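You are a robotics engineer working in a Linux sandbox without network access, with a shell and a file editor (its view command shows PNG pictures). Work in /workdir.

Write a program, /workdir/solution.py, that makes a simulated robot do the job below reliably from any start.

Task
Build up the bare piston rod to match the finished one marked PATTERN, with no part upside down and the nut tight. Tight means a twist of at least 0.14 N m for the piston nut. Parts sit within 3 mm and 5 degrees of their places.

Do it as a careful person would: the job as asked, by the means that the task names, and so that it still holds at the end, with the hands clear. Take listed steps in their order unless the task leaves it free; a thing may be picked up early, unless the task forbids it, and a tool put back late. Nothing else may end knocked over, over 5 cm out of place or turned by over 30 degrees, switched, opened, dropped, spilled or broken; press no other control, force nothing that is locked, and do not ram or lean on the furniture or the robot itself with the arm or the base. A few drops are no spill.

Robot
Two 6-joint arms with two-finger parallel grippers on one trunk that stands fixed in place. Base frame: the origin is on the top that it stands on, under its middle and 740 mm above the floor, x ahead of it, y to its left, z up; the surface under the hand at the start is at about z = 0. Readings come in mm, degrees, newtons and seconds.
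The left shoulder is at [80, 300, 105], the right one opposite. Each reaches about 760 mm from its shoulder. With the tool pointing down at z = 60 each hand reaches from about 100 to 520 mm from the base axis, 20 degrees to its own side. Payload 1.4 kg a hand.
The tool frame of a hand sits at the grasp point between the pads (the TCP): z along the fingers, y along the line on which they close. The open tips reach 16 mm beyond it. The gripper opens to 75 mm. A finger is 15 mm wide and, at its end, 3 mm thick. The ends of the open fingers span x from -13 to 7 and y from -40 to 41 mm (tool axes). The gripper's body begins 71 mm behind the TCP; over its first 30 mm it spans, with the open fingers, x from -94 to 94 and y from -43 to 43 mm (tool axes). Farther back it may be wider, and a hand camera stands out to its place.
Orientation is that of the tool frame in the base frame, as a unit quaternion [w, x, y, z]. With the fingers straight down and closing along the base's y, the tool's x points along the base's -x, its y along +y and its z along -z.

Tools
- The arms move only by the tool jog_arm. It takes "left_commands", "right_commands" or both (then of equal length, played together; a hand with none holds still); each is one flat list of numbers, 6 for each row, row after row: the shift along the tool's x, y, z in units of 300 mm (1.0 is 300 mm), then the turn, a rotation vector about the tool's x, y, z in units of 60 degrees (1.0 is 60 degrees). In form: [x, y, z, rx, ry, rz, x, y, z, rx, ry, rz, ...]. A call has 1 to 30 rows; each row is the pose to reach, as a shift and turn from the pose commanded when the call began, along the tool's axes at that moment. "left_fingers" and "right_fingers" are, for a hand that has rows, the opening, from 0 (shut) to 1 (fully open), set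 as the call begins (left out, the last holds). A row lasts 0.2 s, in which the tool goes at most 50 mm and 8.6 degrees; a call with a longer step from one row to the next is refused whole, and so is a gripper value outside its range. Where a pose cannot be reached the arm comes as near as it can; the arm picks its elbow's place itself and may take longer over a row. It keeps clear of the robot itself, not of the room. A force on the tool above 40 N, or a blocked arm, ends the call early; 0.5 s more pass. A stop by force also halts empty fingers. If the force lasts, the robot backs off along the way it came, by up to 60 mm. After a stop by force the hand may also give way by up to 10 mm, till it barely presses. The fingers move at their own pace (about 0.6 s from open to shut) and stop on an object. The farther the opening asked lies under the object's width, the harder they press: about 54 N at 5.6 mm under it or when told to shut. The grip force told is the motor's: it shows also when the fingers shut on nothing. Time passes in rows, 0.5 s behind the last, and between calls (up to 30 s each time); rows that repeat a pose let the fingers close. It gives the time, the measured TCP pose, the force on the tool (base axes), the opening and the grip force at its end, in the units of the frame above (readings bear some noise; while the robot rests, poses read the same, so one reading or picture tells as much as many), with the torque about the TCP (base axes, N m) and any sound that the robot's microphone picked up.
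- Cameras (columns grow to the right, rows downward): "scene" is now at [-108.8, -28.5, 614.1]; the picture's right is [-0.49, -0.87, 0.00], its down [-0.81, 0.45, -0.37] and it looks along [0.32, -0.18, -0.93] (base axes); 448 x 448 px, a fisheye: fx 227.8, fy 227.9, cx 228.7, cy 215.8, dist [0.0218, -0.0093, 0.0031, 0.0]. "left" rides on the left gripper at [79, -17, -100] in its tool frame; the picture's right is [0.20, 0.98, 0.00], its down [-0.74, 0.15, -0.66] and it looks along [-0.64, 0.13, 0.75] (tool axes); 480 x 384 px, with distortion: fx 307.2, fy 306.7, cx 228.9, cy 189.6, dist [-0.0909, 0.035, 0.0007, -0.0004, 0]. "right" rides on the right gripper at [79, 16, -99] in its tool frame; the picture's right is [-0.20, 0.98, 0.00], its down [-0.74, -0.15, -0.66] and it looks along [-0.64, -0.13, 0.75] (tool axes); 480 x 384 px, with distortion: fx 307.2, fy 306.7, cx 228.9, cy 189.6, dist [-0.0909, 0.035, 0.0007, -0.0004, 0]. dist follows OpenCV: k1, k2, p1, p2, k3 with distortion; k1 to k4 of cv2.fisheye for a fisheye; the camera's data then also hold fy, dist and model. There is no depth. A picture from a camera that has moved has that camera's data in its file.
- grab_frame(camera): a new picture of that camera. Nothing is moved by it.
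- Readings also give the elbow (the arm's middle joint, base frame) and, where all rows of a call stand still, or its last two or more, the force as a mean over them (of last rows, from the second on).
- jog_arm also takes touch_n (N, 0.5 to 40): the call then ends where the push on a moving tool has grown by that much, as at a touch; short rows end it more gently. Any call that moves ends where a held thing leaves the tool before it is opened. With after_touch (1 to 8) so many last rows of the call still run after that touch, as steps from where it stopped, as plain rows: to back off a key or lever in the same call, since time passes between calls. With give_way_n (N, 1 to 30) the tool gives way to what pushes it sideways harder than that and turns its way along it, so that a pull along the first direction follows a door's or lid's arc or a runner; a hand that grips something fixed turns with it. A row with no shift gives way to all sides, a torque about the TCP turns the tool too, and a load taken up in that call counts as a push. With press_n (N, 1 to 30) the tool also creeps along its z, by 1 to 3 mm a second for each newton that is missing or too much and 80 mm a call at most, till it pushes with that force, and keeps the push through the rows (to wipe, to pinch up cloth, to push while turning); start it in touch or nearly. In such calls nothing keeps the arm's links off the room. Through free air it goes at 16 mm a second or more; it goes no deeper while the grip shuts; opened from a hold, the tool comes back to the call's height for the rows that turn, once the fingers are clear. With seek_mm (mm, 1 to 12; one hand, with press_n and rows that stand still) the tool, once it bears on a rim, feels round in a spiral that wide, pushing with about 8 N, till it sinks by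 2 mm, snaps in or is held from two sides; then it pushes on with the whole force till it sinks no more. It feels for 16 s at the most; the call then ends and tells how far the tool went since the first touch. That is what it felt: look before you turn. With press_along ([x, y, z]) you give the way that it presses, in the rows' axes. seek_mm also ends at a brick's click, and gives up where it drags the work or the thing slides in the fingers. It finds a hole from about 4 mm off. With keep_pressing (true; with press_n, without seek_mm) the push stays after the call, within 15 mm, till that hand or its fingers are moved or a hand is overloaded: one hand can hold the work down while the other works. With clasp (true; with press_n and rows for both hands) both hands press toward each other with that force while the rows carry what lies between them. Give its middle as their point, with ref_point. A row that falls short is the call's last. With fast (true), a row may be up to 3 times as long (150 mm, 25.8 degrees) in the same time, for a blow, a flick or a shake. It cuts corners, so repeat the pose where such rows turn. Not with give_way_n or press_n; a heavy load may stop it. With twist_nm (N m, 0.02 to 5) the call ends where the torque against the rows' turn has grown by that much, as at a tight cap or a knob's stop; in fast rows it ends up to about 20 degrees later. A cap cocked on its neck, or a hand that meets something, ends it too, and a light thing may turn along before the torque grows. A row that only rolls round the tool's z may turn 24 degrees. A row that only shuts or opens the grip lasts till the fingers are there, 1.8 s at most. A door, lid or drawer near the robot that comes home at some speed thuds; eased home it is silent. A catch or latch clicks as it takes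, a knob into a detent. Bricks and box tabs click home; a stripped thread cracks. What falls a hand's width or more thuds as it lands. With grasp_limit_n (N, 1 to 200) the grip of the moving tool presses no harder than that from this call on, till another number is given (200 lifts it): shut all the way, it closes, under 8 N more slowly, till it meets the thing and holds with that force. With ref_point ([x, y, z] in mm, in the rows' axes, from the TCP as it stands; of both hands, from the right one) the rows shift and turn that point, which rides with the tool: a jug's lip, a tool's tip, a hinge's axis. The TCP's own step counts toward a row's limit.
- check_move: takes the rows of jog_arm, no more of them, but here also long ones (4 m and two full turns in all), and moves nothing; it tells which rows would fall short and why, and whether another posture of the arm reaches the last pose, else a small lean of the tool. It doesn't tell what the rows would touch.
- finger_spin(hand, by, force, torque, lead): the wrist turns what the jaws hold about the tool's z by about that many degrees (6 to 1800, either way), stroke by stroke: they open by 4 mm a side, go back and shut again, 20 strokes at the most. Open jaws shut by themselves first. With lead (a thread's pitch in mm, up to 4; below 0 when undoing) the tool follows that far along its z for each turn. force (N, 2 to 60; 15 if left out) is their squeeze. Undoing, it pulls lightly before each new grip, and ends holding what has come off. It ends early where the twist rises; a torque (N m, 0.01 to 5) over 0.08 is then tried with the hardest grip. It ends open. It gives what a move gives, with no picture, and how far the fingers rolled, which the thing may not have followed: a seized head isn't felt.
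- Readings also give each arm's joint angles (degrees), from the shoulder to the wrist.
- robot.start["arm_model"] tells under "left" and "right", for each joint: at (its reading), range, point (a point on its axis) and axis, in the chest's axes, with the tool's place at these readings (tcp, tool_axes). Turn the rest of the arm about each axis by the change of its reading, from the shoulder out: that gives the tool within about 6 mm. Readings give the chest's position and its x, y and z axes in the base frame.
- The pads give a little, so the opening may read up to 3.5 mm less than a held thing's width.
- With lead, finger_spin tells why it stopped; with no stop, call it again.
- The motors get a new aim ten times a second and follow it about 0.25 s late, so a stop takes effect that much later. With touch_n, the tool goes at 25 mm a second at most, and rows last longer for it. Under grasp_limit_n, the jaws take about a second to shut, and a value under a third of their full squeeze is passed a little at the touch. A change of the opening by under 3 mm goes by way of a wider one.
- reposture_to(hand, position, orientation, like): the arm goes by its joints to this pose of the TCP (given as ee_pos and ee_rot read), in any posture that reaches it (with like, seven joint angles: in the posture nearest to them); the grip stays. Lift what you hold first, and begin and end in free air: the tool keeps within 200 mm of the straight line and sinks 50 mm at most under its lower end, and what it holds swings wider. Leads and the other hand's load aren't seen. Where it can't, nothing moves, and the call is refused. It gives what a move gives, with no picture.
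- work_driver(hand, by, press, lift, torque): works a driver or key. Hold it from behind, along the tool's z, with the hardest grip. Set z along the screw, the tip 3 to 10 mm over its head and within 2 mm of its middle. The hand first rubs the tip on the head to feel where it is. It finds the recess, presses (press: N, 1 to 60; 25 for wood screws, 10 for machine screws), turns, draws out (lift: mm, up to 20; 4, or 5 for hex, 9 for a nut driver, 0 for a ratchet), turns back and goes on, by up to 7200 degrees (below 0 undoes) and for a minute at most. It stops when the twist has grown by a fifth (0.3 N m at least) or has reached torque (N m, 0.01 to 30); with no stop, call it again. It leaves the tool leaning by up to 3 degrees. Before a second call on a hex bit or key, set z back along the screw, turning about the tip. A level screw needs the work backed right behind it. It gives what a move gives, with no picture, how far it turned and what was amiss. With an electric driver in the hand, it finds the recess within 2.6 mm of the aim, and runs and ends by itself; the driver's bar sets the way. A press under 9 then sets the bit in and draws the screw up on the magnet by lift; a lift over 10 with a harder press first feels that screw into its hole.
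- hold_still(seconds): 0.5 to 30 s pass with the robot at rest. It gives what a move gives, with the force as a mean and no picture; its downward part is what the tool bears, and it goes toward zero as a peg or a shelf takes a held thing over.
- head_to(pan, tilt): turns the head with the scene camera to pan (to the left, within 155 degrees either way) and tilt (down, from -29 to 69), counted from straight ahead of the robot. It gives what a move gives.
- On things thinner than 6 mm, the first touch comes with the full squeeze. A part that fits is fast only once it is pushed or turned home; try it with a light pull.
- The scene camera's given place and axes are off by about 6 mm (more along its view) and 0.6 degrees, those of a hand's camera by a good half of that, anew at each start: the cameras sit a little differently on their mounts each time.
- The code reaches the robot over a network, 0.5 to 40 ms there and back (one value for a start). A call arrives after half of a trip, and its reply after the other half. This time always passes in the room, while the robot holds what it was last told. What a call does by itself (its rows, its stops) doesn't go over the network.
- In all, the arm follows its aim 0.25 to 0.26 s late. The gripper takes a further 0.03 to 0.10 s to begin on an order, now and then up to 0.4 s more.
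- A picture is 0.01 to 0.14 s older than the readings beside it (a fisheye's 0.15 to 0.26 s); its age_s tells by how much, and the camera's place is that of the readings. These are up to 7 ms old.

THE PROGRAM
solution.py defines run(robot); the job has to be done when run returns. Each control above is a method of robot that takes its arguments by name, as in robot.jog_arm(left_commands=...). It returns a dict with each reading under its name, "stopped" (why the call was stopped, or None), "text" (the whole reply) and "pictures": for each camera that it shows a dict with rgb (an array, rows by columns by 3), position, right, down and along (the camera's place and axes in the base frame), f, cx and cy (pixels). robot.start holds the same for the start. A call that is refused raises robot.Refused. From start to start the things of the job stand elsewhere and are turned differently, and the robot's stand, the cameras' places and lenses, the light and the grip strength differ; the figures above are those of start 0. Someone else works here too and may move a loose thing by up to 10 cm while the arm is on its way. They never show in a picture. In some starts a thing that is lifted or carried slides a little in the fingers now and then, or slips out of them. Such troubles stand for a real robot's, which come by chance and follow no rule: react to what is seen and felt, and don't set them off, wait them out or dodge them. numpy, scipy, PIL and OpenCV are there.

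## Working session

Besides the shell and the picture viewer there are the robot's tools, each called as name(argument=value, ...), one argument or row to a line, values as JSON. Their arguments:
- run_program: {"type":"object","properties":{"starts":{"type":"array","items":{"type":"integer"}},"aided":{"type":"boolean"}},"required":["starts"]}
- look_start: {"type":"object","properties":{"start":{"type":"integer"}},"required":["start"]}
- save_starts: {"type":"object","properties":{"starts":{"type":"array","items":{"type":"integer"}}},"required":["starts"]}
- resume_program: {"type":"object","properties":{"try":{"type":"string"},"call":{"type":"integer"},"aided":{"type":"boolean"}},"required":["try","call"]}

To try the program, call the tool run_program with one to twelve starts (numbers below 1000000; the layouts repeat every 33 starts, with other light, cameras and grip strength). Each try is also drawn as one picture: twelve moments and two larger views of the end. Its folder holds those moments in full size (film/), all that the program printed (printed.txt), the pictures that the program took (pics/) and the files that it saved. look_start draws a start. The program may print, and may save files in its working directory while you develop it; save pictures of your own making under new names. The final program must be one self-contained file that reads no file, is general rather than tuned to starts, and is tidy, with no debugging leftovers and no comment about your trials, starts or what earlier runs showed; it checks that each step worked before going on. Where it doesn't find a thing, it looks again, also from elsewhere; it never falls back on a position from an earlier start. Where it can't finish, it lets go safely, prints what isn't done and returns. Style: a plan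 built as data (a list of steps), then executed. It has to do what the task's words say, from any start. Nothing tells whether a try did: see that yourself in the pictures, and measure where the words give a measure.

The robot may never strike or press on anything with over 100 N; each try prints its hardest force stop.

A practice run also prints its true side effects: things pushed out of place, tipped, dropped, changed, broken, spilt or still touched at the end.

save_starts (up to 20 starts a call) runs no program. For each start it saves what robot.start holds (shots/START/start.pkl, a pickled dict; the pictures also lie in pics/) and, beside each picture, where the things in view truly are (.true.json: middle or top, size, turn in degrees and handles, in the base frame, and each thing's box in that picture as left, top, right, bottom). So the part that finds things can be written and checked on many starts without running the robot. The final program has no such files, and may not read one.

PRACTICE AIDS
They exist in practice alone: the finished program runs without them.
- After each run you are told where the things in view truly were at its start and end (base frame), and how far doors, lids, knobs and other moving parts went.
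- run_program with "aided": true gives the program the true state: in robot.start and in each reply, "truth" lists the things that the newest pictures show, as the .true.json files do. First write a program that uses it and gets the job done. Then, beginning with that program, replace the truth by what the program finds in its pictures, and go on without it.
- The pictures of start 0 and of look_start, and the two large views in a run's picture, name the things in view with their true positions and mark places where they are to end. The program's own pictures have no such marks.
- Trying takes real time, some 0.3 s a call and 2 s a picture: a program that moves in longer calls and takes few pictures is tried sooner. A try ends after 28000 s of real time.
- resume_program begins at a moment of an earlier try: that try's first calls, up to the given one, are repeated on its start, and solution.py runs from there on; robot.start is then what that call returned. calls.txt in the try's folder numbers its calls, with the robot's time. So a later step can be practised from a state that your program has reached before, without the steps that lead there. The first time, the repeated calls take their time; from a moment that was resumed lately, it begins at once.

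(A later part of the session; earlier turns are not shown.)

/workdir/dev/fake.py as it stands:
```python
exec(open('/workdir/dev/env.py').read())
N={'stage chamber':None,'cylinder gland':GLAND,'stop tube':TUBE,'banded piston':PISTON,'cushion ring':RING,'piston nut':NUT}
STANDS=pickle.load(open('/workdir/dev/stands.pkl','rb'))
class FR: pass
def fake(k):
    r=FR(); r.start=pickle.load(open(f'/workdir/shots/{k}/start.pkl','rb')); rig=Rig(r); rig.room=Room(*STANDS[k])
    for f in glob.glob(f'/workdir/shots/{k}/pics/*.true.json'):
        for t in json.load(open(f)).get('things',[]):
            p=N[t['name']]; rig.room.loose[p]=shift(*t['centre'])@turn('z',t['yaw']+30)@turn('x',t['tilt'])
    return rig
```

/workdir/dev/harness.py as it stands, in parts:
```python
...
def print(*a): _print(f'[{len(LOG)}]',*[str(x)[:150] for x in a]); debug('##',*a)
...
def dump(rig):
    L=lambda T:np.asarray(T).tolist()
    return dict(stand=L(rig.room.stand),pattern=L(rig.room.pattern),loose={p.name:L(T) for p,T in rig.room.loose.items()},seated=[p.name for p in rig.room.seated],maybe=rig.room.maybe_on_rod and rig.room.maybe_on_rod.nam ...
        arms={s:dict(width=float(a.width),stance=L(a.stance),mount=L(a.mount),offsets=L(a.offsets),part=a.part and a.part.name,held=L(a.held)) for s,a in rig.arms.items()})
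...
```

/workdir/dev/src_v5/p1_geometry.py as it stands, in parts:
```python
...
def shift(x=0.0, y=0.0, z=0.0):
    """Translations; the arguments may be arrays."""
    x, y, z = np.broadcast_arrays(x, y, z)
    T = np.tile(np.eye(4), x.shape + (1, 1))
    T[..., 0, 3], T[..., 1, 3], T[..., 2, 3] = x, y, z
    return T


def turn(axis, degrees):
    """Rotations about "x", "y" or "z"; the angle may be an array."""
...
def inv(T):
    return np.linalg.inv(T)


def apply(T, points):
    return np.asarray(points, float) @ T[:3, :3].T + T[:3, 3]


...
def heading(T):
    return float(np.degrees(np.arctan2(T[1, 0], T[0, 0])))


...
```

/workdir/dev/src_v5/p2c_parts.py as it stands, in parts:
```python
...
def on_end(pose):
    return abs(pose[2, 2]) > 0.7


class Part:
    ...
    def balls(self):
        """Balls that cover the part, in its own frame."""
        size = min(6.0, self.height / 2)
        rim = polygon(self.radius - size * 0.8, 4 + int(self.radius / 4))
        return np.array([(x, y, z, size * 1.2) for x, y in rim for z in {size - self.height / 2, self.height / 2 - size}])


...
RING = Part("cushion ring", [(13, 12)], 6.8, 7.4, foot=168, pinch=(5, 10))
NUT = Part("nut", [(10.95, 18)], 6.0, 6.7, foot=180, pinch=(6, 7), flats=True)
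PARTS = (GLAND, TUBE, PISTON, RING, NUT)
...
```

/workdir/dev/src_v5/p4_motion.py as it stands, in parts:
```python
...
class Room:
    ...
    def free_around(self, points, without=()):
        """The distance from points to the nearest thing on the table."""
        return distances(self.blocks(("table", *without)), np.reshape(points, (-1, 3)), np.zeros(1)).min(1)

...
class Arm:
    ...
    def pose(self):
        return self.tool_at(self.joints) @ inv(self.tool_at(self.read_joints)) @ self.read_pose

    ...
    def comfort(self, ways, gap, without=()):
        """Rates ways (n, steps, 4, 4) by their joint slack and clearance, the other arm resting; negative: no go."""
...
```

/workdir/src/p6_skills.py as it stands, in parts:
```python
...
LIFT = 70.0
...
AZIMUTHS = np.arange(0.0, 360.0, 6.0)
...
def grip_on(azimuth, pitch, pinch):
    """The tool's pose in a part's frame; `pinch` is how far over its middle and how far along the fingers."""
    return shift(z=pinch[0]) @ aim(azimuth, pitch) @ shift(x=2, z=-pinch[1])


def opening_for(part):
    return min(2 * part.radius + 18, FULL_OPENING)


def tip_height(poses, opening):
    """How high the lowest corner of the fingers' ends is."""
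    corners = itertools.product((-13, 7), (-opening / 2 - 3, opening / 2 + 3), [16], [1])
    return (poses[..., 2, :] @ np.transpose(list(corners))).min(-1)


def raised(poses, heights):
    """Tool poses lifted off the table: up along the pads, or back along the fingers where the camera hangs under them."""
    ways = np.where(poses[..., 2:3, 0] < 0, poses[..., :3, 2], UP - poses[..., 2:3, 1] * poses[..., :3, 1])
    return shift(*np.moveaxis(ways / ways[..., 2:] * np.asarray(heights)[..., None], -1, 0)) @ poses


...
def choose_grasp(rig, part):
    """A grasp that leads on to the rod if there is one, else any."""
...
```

View /workdir/dev/m.png

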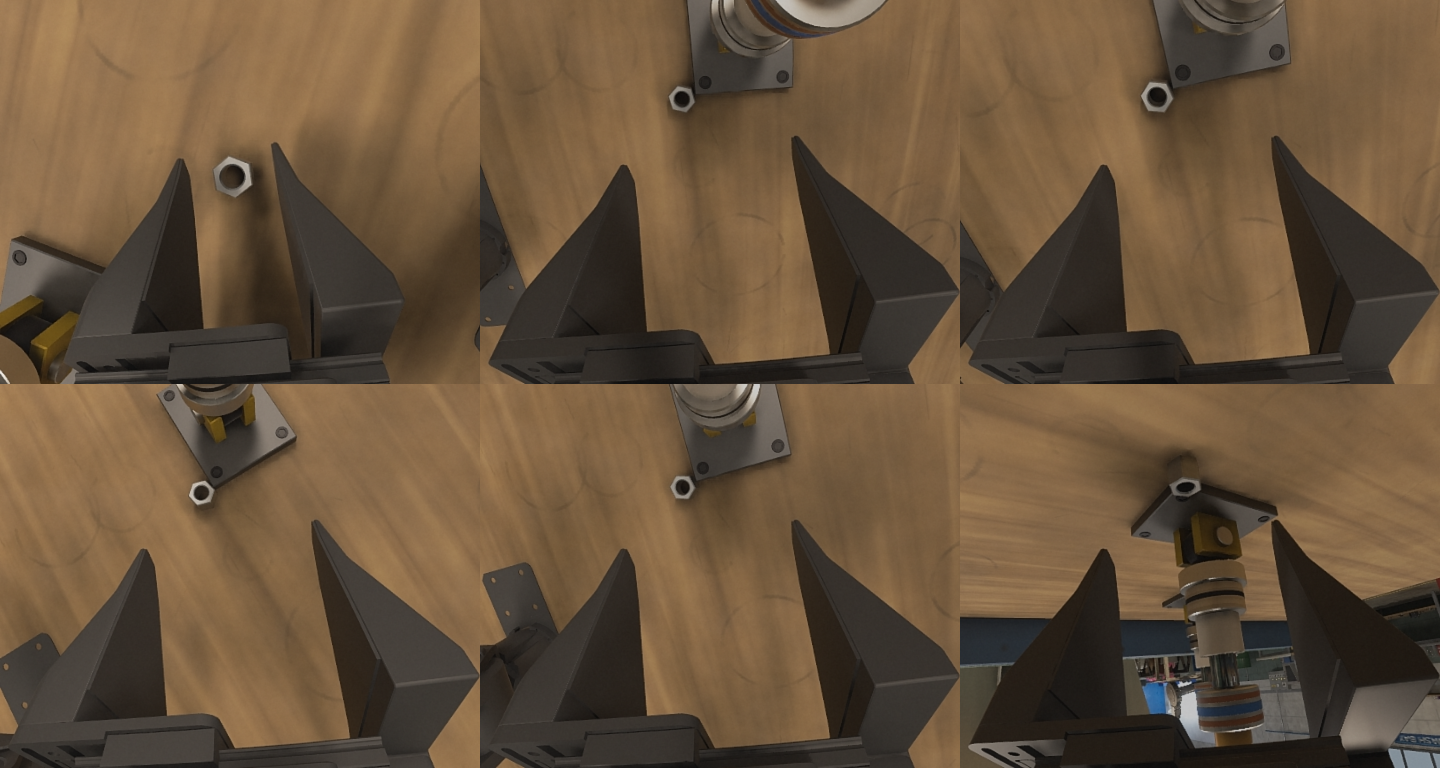

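```bash
cd /workdir; cat dev/env.py; cat > dev/t66.py <<'E'
exec(open('/workdir/dev/fake.py').read())
def debug(*a): pass
rig=fake(15); print(rig.room.stand[:3,3],heading(rig.room.stand))
rig.room.seated=list(PARTS[:4]); rig.room.loose={NUT:shift(280,-177,9)@turn('z',132+30)}
part=NUT; pose=rig.room.loose[NUT]
print(inv(rig.room.stand)@pose[:,3], rig.room.free_around(pose[:3,3],(NUT,)))
g=choose_grasp(rig,NUT); print(g.rating,g.style)
np.set_printoptions(linewidth=200,precision=0,suppress=True)
az=np.arange(0,360,15.)
print('az',az, 'nut heading',heading(pose))
for arm in rig.arms.values():
  for pitch in range(-60,61,15):
    goals=shift(*pose[:3,3])@grip_on(heading(pose)+az,pitch,part.pinch)
    goals=shift(z=(1.5-tip_height(goals,opening_for(part))).clip(0))@goals
    r=arm.comfort(raised(goals[:,None],[0,30,LIFT]),opening_for(part),('table',part))
    print(arm.side,'%4d'%pitch,r.clip(-20))
E
python dev/t66.py
```

```text
import pickle,glob,sys,json,time,os
sys.path.insert(0,'/workdir/dev')
for f in sorted(glob.glob('/workdir/src/p*.py')): exec(compile(open(f).read(),f,'exec'))
from geo import draw,sheet
np.set_printoptions(precision=2,suppress=True,linewidth=200)
def use(name): exec(compile(open(f'/workdir/dev/{name}.py').read().split("\nif __name__")[0],name,'exec'),globals())
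[ 339. -120.    0.] 0.0
[-59. -57.   9.   1.] [20.25]
3.350628970571684 (-25, (6, 7), False)
az [  0.  15.  30.  45.  60.  75.  90. 105. 120. 135. 150. 165. 180. 195. 210. 225. 240. 255. 270. 285. 300. 315. 330. 345.] nut heading 162.0
left  -60 [-17. -20. -20. -20. -20. -20. -20. -20. -20. -20. -20. -20. -20. -20. -20. -20. -20. -20. -20. -20. -20. -20. -20. -20.]
left  -45 [-10.  -5. -20. -20. -20. -20. -20. -20. -20. -20. -20. -20. -20. -20. -20. -20. -20. -20. -16. -20. -20. -20. -20. -20.]
left  -30 [ -8.   8. -20. -20. -20. -20. -20. -20. -20. -20. -20. -20. -20. -20. -20. -20.  -6. -20. -14. -20. -20. -20. -20. -20.]
left  -15 [-10.  -0. -20. -20. -20. -20. -20. -20. -20. -20. -20. -20. -20. -20. -20. -20. -20. -20. -15. -20. -20. -20. -20. -20.]
left    0 [-20. -20. -20. -20. -20. -20. -20. -20. -20. -20. -20. -20. -20. -20. -20. -20. -20. -20. -20. -20. -20. -20. -20. -20.]
left   15 [-20. -20. -20. -20. -20. -20. -20. -20. -20. -20. -20. -20. -20. -20. -20. -20. -20. -20. -20. -20. -20. -20. -20. -20.]
left   30 [-20. -20. -20. -20. -20. -20. -20. -18. -15.  -7.  -4.  -4.  -4.  -4. -20. -20. -20. -20. -20. -20. -20. -20. -20. -20.]
left   45 [-20. -20. -20. -20. -20. -20. -20. -20. -16.  -7.  -5.  -1.   5. -16. -20. -20. -20. -20. -20. -20. -20. -20. -20. -20.]
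left   60 [-20. -20. -20. -20. -20. -20. -20. -20. -20. -20. -20. -20. -20.  -0. -20. -20. -20. -20. -20. -20. -20. -20. -20. -20.]
right  -60 [-20.  -6. -20. -20. -20. -15. -20. -20. -20. -20.  -7. -16. -20. -20. -20. -20. -20. -20. -20. -18. -10.  -0. -20. -20.]
right  -45 [ -2.  -6. -20. -20. -20. -14.  -2.  -2.  -3.  -3.  -2.  -6. -12. -17. -20. -20. -20. -18. -14.  -8.  -1.  -3.  -3.  -2.]
right  -30 [  3. -11. -20. -20. -20. -18.   3.  -3.  -5.  -4.  -1.   1.  -2.  -5.  -8.  -9.  -8.  -6.  -3. -20. -18.  -5.  -5.  -3.]
right  -15 [  1. -18. -20. -20. -20. -20.  -5.  -7.  -6.  -5.  -1.  -5. -14. -20. -20. -20. -20. -20. -20. -20. -15.  -7.  -6.  -2.]
right    0 [ -8. -20. -20. -20. -20. -20. -13.  -1.  -6.  -6.  -2.  -3. -11. -16. -20. -20. -20. -20. -20. -20. -20. -20. -20. -20.]
right   15 [-20. -20. -20. -20. -20. -20. -20. -11. -20. -20. -20. -20. -20. -20. -20. -20. -20. -20. -20. -20. -20. -20. -20.  -7.]
right   30 [-20. -20. -20. -20. -20. -20. -20. -20. -12. -20. -17.  -9.  -4.  -4.   4.  -1.   0.  13.   7.  -3.  -5.  -6.  -8. -20.]
right   45 [-20. -20. -20. -20. -20. -20. -20. -20. -20. -18.  -5.  -1.   6.  11. -16. -20. -20.  12.   7.  -1.  -1. -14. -20. -20.]
right   60 [-20. -20. -20. -20. -20. -20. -20. -20. -20. -20. -20. -20. -14.  -9. -16. -15.  -1. -20. -11. -20. -20. -20. -20. -20.]
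```

```bash
cd /workdir; sed -i 's/^rig=fake(15); /rig=fake(15); rig.room.stand=shift(330,-125); /' dev/t66.py; python dev/t66.py; cat dev/res.sh dev/build.sh dev/full.py; cat dev/final.py
```

```text
[ 330. -125.    0.] 0.0
[-50. -52.   9.   1.] [10.2]
0.35336711561014533 (30, (6, 7), False)
az [  0.  15.  30.  45.  60.  75.  90. 105. 120. 135. 150. 165. 180. 195. 210. 225. 240. 255. 270. 285. 300. 315. 330. 345.] nut heading 162.0
left  -60 [-17. -20. -20. -20. -20. -20. -20. -20. -20. -20. -20. -20. -20. -20. -20. -20. -20. -20. -20. -20. -20. -20. -20. -20.]
left  -45 [-10.  -5. -20. -20. -20. -20. -20. -20. -20. -20. -20. -20. -20. -20. -20. -20. -20. -20. -16. -20. -20. -20. -20. -20.]
left  -30 [ -8.  -2. -20. -20. -20. -20. -20. -20. -20. -20. -20. -20. -20. -20. -20. -20.  -6. -20. -14. -20. -20. -20. -20. -20.]
left  -15 [-10.  -0. -20. -20. -20. -20. -20. -20. -20. -20. -20. -20. -20. -20. -20. -20. -20. -20. -15. -20. -20. -20. -20. -20.]
left    0 [-20. -20. -20. -20. -20. -20. -20. -20. -20. -20. -20. -20. -20. -20. -20. -20. -20. -20. -20. -20. -20. -20. -20. -20.]
left   15 [-20. -20. -20. -20. -20. -20. -20. -20. -20. -20. -20. -20. -20. -20. -20. -20. -20. -20. -20. -20. -20. -20. -20. -20.]
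left   30 [-20. -20. -20. -20. -20. -20. -20. -20. -18. -15. -12. -13. -13.  -8. -20. -20. -20. -20. -20. -20. -20. -20. -20. -20.]
left   45 [-20. -20. -20. -20. -20. -20. -20. -20. -20. -15.  -8.  -7.  -5. -16. -20. -20. -20. -20. -20. -20. -20. -20. -20. -20.]
left   60 [-20. -20. -20. -20. -20. -20. -20. -20. -20. -20. -20. -20. -20.  -0. -20. -20. -20. -20. -20. -20. -20. -20. -20. -20.]
right  -60 [-20.  -6. -20. -20. -20. -15. -20. -20. -20. -20.  -7. -16. -20. -20. -20. -20. -20. -20. -20. -18. -10.  -0. -20. -20.]
right  -45 [ -3.  -6. -20. -20. -20. -14.  -2.  -3.  -3.  -3.  -3.  -6. -12. -17. -20. -20. -20. -18. -14.  -8.  -1.  -3.  -3.  -3.]
right  -30 [ -5. -11. -20. -20. -20. -18.  -2.  -5.  -5.  -5.  -5.  -4.  -2.  -5.  -8.  -9.  -8.  -6.  -3. -20. -20. -11.  -5.  -5.]
right  -15 [ -6. -18. -20. -20. -20. -20.  -5. -17.  -6.  -6.  -6. -10. -19. -20. -20. -20. -20. -20. -20. -20. -20. -16.  -6.  -6.]
right    0 [ -8. -20. -20. -20. -20. -20. -13.  -6.  -7.  -7. -10. -12. -16. -20. -20. -20. -20. -20. -20. -20. -20. -20. -20. -20.]
right   15 [-20. -20. -20. -20. -20. -20. -20. -11. -20. -20. -20. -20. -20. -20. -20. -20. -20. -20. -20. -20. -20. -20. -20.  -7.]
right   30 [-20. -20. -20. -20. -20. -20. -20. -20. -12. -20. -20. -13. -13.  -8.  -4.  -1.   0.   6.  -0.  -5.  -9. -14.  -8. -20.]
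right   45 [-20. -20. -20. -20. -20. -20. -20. -20. -20. -18.  -5.  -7.  -5.  -0. -16. -20. -20.   7.  -1.  -6.  -1. -14. -20. -20.]
right   60 [-20. -20. -20. -20. -20. -20. -20. -20. -20. -20. -20. -20. -14.  -9. -16. -15.  -1. -20. -11. -20. -20. -20. -20. -20.]
#!/bin/bash
# res.sh RUN CALL FIRST_STEP
cd /workdir; python dev/state.py $1 $2; echo "_main=run
run=guarded(lambda robot: _main(robot,$3,resumed(robot)))" > dev/res_.py; dev/build.sh dev/state_.py dev/res_.py
#!/bin/bash
cd /workdir; cat src/p[1-8]*.py dev/harness.py "$@" > solution.py; python -c "import solution"
run=guarded(run)
import glob,re,ast
s=''.join(open(f).read() for f in sorted(glob.glob('/workdir/src/p[1-8]*.py')))
s=re.sub(r'(?m)^ *debug\(.*\n','',s)
s=re.sub(r'(?m)^( *)stopped = (.*)\n\1return stopped\n',r'\1return \2\n',s)
s=s.replace('''def run(robot, first=0, rig=None):
    rig = rig or Rig(robot)
    for index, step in list(enumerate(PLAN))[first:]:''','''def run(robot):
    rig = Rig(robot)
    for index, step in enumerate(PLAN):''')
s=s.rstrip('\n')+'\n'
assert 'debug' not in s and 'first=0' not in s; ast.parse(s)
open('/workdir/solution.py','w').write(s)
print(len(s.split('\n')),'lines; longest',max(map(len,s.split('\n'))))
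```

```bash
cd /workdir; cat dev/harness.py; for f in runs/0{14,15,16,17,18,19,20,21,23,24,25}_*/debug.txt; do awk -v f=$(echo $f | cut -d/ -f2) '/left the tool|has left the fingers/ && /##/ {d=1; next} d && /\] pick /{print f, $0; d=0}' $f; done | cut -c1-200
```

```text
import os,pickle,time,traceback,base64,zlib
np.set_printoptions(precision=1,suppress=True,linewidth=200)
LOG=[]; T0=time.time()
def debug(*a): _print(f'[{len(LOG)}]',*[np.round(x,2) if isinstance(x,float) else x for x in a],file=open('debug.txt','a'),flush=True)
_print=print
def print(*a): _print(f'[{len(LOG)}]',*[str(x)[:150] for x in a]); debug('##',*a)
_call,_look,_picture=Rig.call,Arm.look,Rig.picture
def _slim(r): return {k:v for k,v in r.items() if k not in('pictures','arm_model')}
def call(self,control,**a):
    try: r=_call(self,control,**a)
    except Trouble: LOG.append(dict(control=control,args=a,r=None)); raise
    LOG.append(dict(control=control,args=a,r=_slim(r))); return r
def picture(self,camera):
    g=self.robot.grab_frame(camera=camera); LOG.append(dict(control='grab',cam=camera,pic=g['pictures'][camera],r=_slim(g))); return g['pictures'][camera]
def look(self,*a):
    v=_look(self,*a); room=self.rig.room
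    LOG[-1].update(tool=self.pose,mount=self.mount,gap=self.gap,part=self.part and self.part.name,held=self.held,stand=room.stand,seated=[p.name for p in room.seated],where=sys._getframe(1).f_code.co_name,state=dump(self.rig)); return v
import sys
Rig.call,Arm.look,Rig.picture=call,look,picture
def dump(rig):
    L=lambda T:np.asarray(T).tolist()
    return dict(stand=L(rig.room.stand),pattern=L(rig.room.pattern),loose={p.name:L(T) for p,T in rig.room.loose.items()},seated=[p.name for p in rig.room.seated],maybe=rig.room.maybe_on_rod and rig.room.maybe_on_rod.name,
        arms={s:dict(width=float(a.width),stance=L(a.stance),mount=L(a.mount),offsets=L(a.offsets),part=a.part and a.part.name,held=L(a.held)) for s,a in rig.arms.items()})
def restore(rig,d):
    P={p.name:p for p in PARTS}; P[None]=None
    rig.room=Room(np.array(d['stand']),np.array(d['pattern'])); rig.room.loose={P[n]:np.array(T) for n,T in d['loose'].items()}; rig.room.seated=[P[n] for n in d['seated']]
    for s,a in rig.arms.items():
        e=d['arms'][s]; rig.room.maybe_on_rod=P[d.get('maybe')]; a.width=e.get('width',0); a.stance=np.array(e.get('stance',np.eye(4))); a.mount,a.offsets,a.part,a.held=np.array(e['mount']),np.array(e['offsets']),P[e['part']],np.array(e['held'])
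NAMES={'cylinder gland':'gland','stop tube':'stop tube','banded piston':'piston','cushion ring':'cushion ring','piston nut':'nut'}
def tr(rig,part=None): return [(NAMES[t['name']][:5],*np.round(t['centre'],1).tolist(),round(t['tilt'])) for t in rig.state.get('truth',[]) if t['name'] in NAMES and (part is None or NAMES[t['name']]==part.name)]
def where(arm,axis):
    P=inv(axis)@arm.pose@arm.held
    return np.r_[apply(P,[0,0,-arm.part.height/2])[:2],np.degrees(P[:2,2])]
def guarded(main):
    def run(robot):
        try: main(robot)
        except Exception as e:
            print('CRASH',repr(e)[:200],[(f.name,f.lineno) for f in traceback.extract_tb(e.__traceback__)][-4:])
        finally:
            pickle.dump(LOG,open('log.pkl','wb')); print('calls',len(LOG),'real',round(time.time()-T0))
    return run
def resumed(robot):
    class Shim:
        def __getattr__(s,n): return getattr(robot,n)
    s=Shim(); pic=dict(rgb=np.zeros((8,8,3),np.uint8),position=[0,0,0],right=[1,0,0],down=[0,1,0],along=[0,0,1],f=1,fy=1,cx=0,cy=0,dist=[0]*5,model='radial')
    rng=[[-148,173],[-88,118],[0,0],[2,175],[-88,88],[2,178],[-118,118]]
    s.start=dict(robot.start,pictures=dict(left=pic,right=pic),arm_model={k:dict(range=RANGES[k]) for k in SIDES})
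    if 'left_ee_pos' not in s.start: s.start.update({k:v for k,v in robot.hold_still(seconds=.5).items() if k!='pictures'})
    rig=Rig(s); restore(rig,STATE); return rig
RANGES={'left': [[-148.0, 173.0], [-88.0, 118.0], [0.0, 0.0], [2.0, 175.0], [-88.0, 88.0], [2.0, 178.0], [-118.0, 118.0]], 'right': [[-148.0, 173.0], [-88.0, 118.0], [0.0, 0.0], [2.0, 175.0], [-88.0, 88.0], [2.0, 178.0], [-118.0, 118.0]]}
_call2=Rig.call
def call2(self,control,**a):
    if time.time()-T0>3000: raise RuntimeError('real time limit')
    return _call2(self,control,**a)
Rig.call=call2
016_start39 [67] pick gland left 18.86 [154.8 167.8  16.8]
016_start43 [172] pick stop tube right 15.26 [376.  -20.9  13.6]
016_start43 [278] pick nut right 2.87 [401.7  33.    9.1]
016_start44 [75] pick gland right 7.83 [410.7  62.1  15.8]
016_start44 [154] pick gland right 8.75 [401.1  45.4  15.7]
017_start48 [167] pick piston right 13.27 -35 [ 491.6 -132.9   13.9] [0. 0. 1.]
017_start64 [83] pick gland left 18.86 30 [537.   30.3  14. ] [ 0.  0. -1.]
018_start48 [68] pick gland left 17.69 30 [287.5 -43.8  18.6] [-0. -0. -1.]
018_start48 [310] pick nut right 17.33 -57 [186.3 201.    9.8] [0.6 0.8 0. ]
018_start48 [365] pick nut right 18.53 -64 [182.7 230.5  10.3] [ 0.3  1.  -0. ]
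018_start57 [437] pick piston right 10.9 -30 [ 158.7 -226.2   10.2] [ 0. -0.  1.]
018_start57 [456] pick piston left 10.68 -35 [ 155.2 -231.4   10.6] [-0. -0.  1.]
018_start61 [65] pick gland left 18.85 15 [403.3 213.6  17.7] [-0.  0. -1.]
018_start61 [242] pick cushion ring left 14.47 -35 [491.5 249.6   5.2] [ 0. -0.  1.]
018_start61 [287] pick cushion ring right 11.12 30 [387.6   7.    4.4] [-0.  0.  1.]
019_start49 [191] pick cushion ring left 10.99 -35 [143.   64.3   6.1] [0. 0. 1.]
019_start49 [210] pick cushion ring left 10.98 -35 [190.7  32.5   5.6] [-0.  0.  1.]
019_start49 [230] pick cushion ring left 10.97 -35 [191.8  31.4   5.7] [0. 0. 1.]
019_start88 [107] pick gland left 6.03 -64 [ 225.2 -204.1   23.8] [-0.4  0.9 -0.2]
019_start89 [74] pick gland left 18.85 15 [131.7 129.8  18.2] [-0. -0. -1.]
019_start89 [174] pick piston left 13.21 -35 [397.2  72.4   8.9] [-0. -0.  1.]
019_start91 [75] pick gland left 18.82 15 [155.9  51.2  18.8] [-0. -0. -1.]
019_start92 [84] pick gland left 12.32 -35 [ 126.6 -100.1   15.7] [-0.  0.  1.]
019_start92 [146] pick stop tube left 13.38 -35 [ 416.2 -102.8   12.9] [0. 0. 1.]
019_start92 [207] pick piston right 8.04 15 [394.3  55.5  10.5] [0. 0. 1.]
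020_start88 [92] pick piston left 13.83 -35 [339.6 190.8   8.2] [-0. -0.  1.]
020_start88 [108] pick piston left 13.8 -35 [339.8 193.9   7.6] [ 0. -0.  1.]
021_start48 [236] pick nut right 13.85 -35 [ 244.7 -251.9    8.7] [-0. -0.  1.]
021_start57 [69] pick gland right 18.83 30 [ 326.7 -363.4   16.2] [-0. -0. -1.]
021_start57 [89] pick gland right 11.8 -35 [103.6 158.1  18.8] [ 0. -0.  1.]
021_start58 [134] pick gland left 18.28 -64 [426.8 270.6  21.2] [-0.5 -0.8 -0.2]
021_start58 [231] pick piston right 7.41 -20 [158.6 -33.5   9.3] [-0.  0.  1.]
023_start44 [94] pick gland left 18.85 30 roll 0.0 [348.1   7.2  18.5] [-0. -0. -1.]
023_start44 [257] pick piston left 4.94 -50 roll 0.28 [263.4 -78.   19.9] [-0.3  1.   0. ]
023_start44 [281] pick piston left 17.88 -64 roll 0.0 [230.8 -21.4  17.8] [-0.4  0.9  0. ]
023_start58 [209] pick cushion ring right 14.01 -30 roll 0.0 [286.1 173.3   4.6] [ 0. -0.  1.]
023_start58 [258] pick nut right 14.11 -35 roll 0.0 [ 224.8 -175.     7.6] [-0.  0.  1.]
024_start39 [80] pick gland right 18.77 30 roll 0.0 [112.2 116.5  17.9] [-0. -0. -1.]
024_start39 [103] pick gland left 9.83 -30 roll 0.0 [145.  432.7  17.9] [-0. -0.  1.]
024_start39 [164] pick stop tube left -0.02 -60 roll -0.28 [183.4 324.3  19.5] [ 1.   0.2 -0. ]
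024_start61 [227] pick piston left 13.51 -35 roll 0.0 [303.4  24.5   7.5] [0. 0. 1.]
024_start61 [247] pick piston left 13.52 -35 roll 0.0 [298.1  25.4   7.3] [-0.  0.  1.]
024_start61 [298] pick cushion ring left 14.37 -35 roll 0.0 [500.1 234.5   5.1] [ 0. -0.  1.]
025_start39 [332] pick cushion ring left 14.83 (-35, (5, 10), False) roll 0.0 [394.4 -52.1   6. ] [0. 0. 1.]
025_start43 [115] pick gland left 6.79 (-64, (15, 3), False) roll -0.0 [345.8 316.   21.4] [-1.  -0.  -0.2]
025_start43 [278] pick piston right 14.17 (-35, (7, 2), False) roll 0.0 [411.7  16.2   9.3] [ 0. -0.  1.]
025_start43 [422] pick nut left 5.5 (-64, (6, 7), False) roll 0.28 [386.8 -45.6   9.3] [-0.9  0.3  0. ]
025_start49 [264] pick piston right 17.58 (-64, (7, 2), False) roll 0.0 [ 447.5 -273.1   18. ] [ 0.3  0.9 -0. ]
025_start49 [321] pick cushion ring left 11.08 (-35, (5, 10), False) roll 0.0 [235.6 202.4   5. ] [-0. -0.  1.]
025_start49 [422] pick nut right 14.89 (np.int64(-90), (6, 7), False) roll -0.0 [ 198.  -293.9   13.5] [-0.8  0.6  0. ]
025_start63 [107] pick gland right 5.35 (-35, (15, 3), False) roll 0.0 [ 401.6 -150.6   13.9] [0. 0. 1.]
025_start63 [190] pick stop tube left -0.21 (np.int64(-75), (6.5, 2), False) roll -0.0 [40.2 53.4 18.7] [ 1.  -0.1  0. ]awk: fatal: cannot open file `runs/014_*/debug.txt' for reading: No such file or directory
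awk: fatal: cannot open file `runs/015_*/debug.txt' for reading: No such file or directory
```

```bash
cd /workdir; nproc; cat > dev/t67.py <<'E'
exec(open('/workdir/dev/fake.py').read())
def debug(*a): pass
from multiprocessing import Pool
def cases(k,n=6):
    rng=np.random.default_rng(k); rig=fake(k)
    starts=dict(rig.room.loose); rod=rig.room.stand[:3,3]
    for i,part in enumerate(PARTS):
        rig.room.seated=list(PARTS[:i]); rig.room.loose={p:T for p,T in starts.items() if p in PARTS[i+1:]}
        got=0
        while got<n:
            p=rod+rng.uniform(-110,110,3)*[1,1,0]
            rig.room.loose.pop(part,None)
            lying=rng.random()<.3; yaw=rng.uniform(0,360)
            T=shift(*p)@turn('z',yaw)@(part.on_side if lying else part.on_end[rng.integers(len(part.on_end))])
            b=part.balls(); fr=(rig.room.free_around(apply(T,b[:,:3]))-b[:,3]/1.2).min()
            if not 0<fr<20: continue
            got+=1; rig.room.loose[part]=T
            yield rig,part,T,lying,fr
def wide(rig,part,T,pitches,az,opening,floor,pinch=None):
    best=-99
    for arm in rig.arms.values():
        for pitch in pitches:
            goals=shift(*T[:3,3])@grip_on(heading(T)+az,pitch,pinch or part.pinch)
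            goals=shift(z=(floor-tip_height(goals,opening)).clip(0))@goals
            best=max(best,arm.comfort(raised(goals[:,None],[0,30,LIFT]),opening,('table',part)).max())
    return best
def one(k):
    out=[]
    for rig,part,T,lying,fr in cases(k):
        g=choose_grasp(rig,part).rating; r={}
        if g<=.5 and not lying:
            o=opening_for(part); az=AZIMUTHS[::10] if part.flats else AZIMUTHS
            r['az']=wide(rig,part,T,range(-30,31,15),AZIMUTHS,o,1.5)
            r['pitch']=wide(rig,part,T,range(-60,61,15),AZIMUTHS,o,1.5)
            r['neg pitch']=wide(rig,part,T,range(-60,31,15),AZIMUTHS,o,1.5)
            r['narrow']=wide(rig,part,T,range(-60,61,15),AZIMUTHS,o-8,1.5)
            r['high']=wide(rig,part,T,range(-60,61,15),AZIMUTHS,o,13) if part is not RING else -99
            r['neg high']=max(r['neg pitch'],wide(rig,part,T,range(-60,31,15),AZIMUTHS,o,13) if part is not RING else -99)
        out.append((k,part.name,lying,(inv(rig.room.stand)@T)[:2,3].round().tolist(),round(fr),g,r))
    return out
if __name__=='__main__':
    with Pool() as P: R=sum(P.map(one,range(33)),[])
    pickle.dump(R,open('/workdir/dev/t67.pkl','wb'))
    for p in PARTS:
        for l in (True,False):
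            r=[x for x in R if x[1]==p.name and x[2]==l]; bad=[x for x in r if x[5]<=.5]
            print(p.name,'lying' if l else 'on end',len(r),'no grasp',len(bad),'at -2:',sum(x[5]<=-2 for x in r),
              {k:(sum(x[6][k]<=.5 for x in bad),sum(x[6][k]<=-2 for x in bad)) for k in bad[0][6]} if bad and not l else '')
E
time OMP_NUM_THREADS=1 python dev/t67.py
```

```text
2
gland lying 63 no grasp 2 at -2: 0 
gland on end 135 no grasp 0 at -2: 0 
stop tube lying 55 no grasp 4 at -2: 0 
stop tube on end 143 no grasp 1 at -2: 0 {'az': (np.int64(1), np.int64(0)), 'pitch': (np.int64(1), np.int64(0)), 'neg pitch': (np.int64(1), np.int64(0)), 'narrow': (np.int64(1), np.int64(0)), 'high': (np.int64(1), np.int64(0)), 'neg high': (np.int64(1), np.int64(0))}
piston lying 64 no grasp 4 at -2: 0 
piston on end 134 no grasp 0 at -2: 0 
cushion ring lying 57 no grasp 9 at -2: 0 
cushion ring on end 141 no grasp 10 at -2: 0 {'az': (np.int64(10), np.int64(0)), 'pitch': (np.int64(10), np.int64(0)), 'neg pitch': (np.int64(10), np.int64(0)), 'narrow': (np.int64(6), np.int64(0)), 'high': (10, 10), 'neg high': (np.int64(10), np.int64(0))}
nut lying 73 no grasp 7 at -2: 0 
nut on end 125 no grasp 38 at -2: 5 {'az': (np.int64(14), np.int64(0)), 'pitch': (np.int64(12), np.int64(0)), 'neg pitch': (np.int64(14), np.int64(0)), 'narrow': (np.int64(10), np.int64(0)), 'high': (np.int64(0), np.int64(0)), 'neg high': (np.int64(0), np.int64(0))}
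real	0m39.772s
user	1m11.794s
sys	0m2.701s
```

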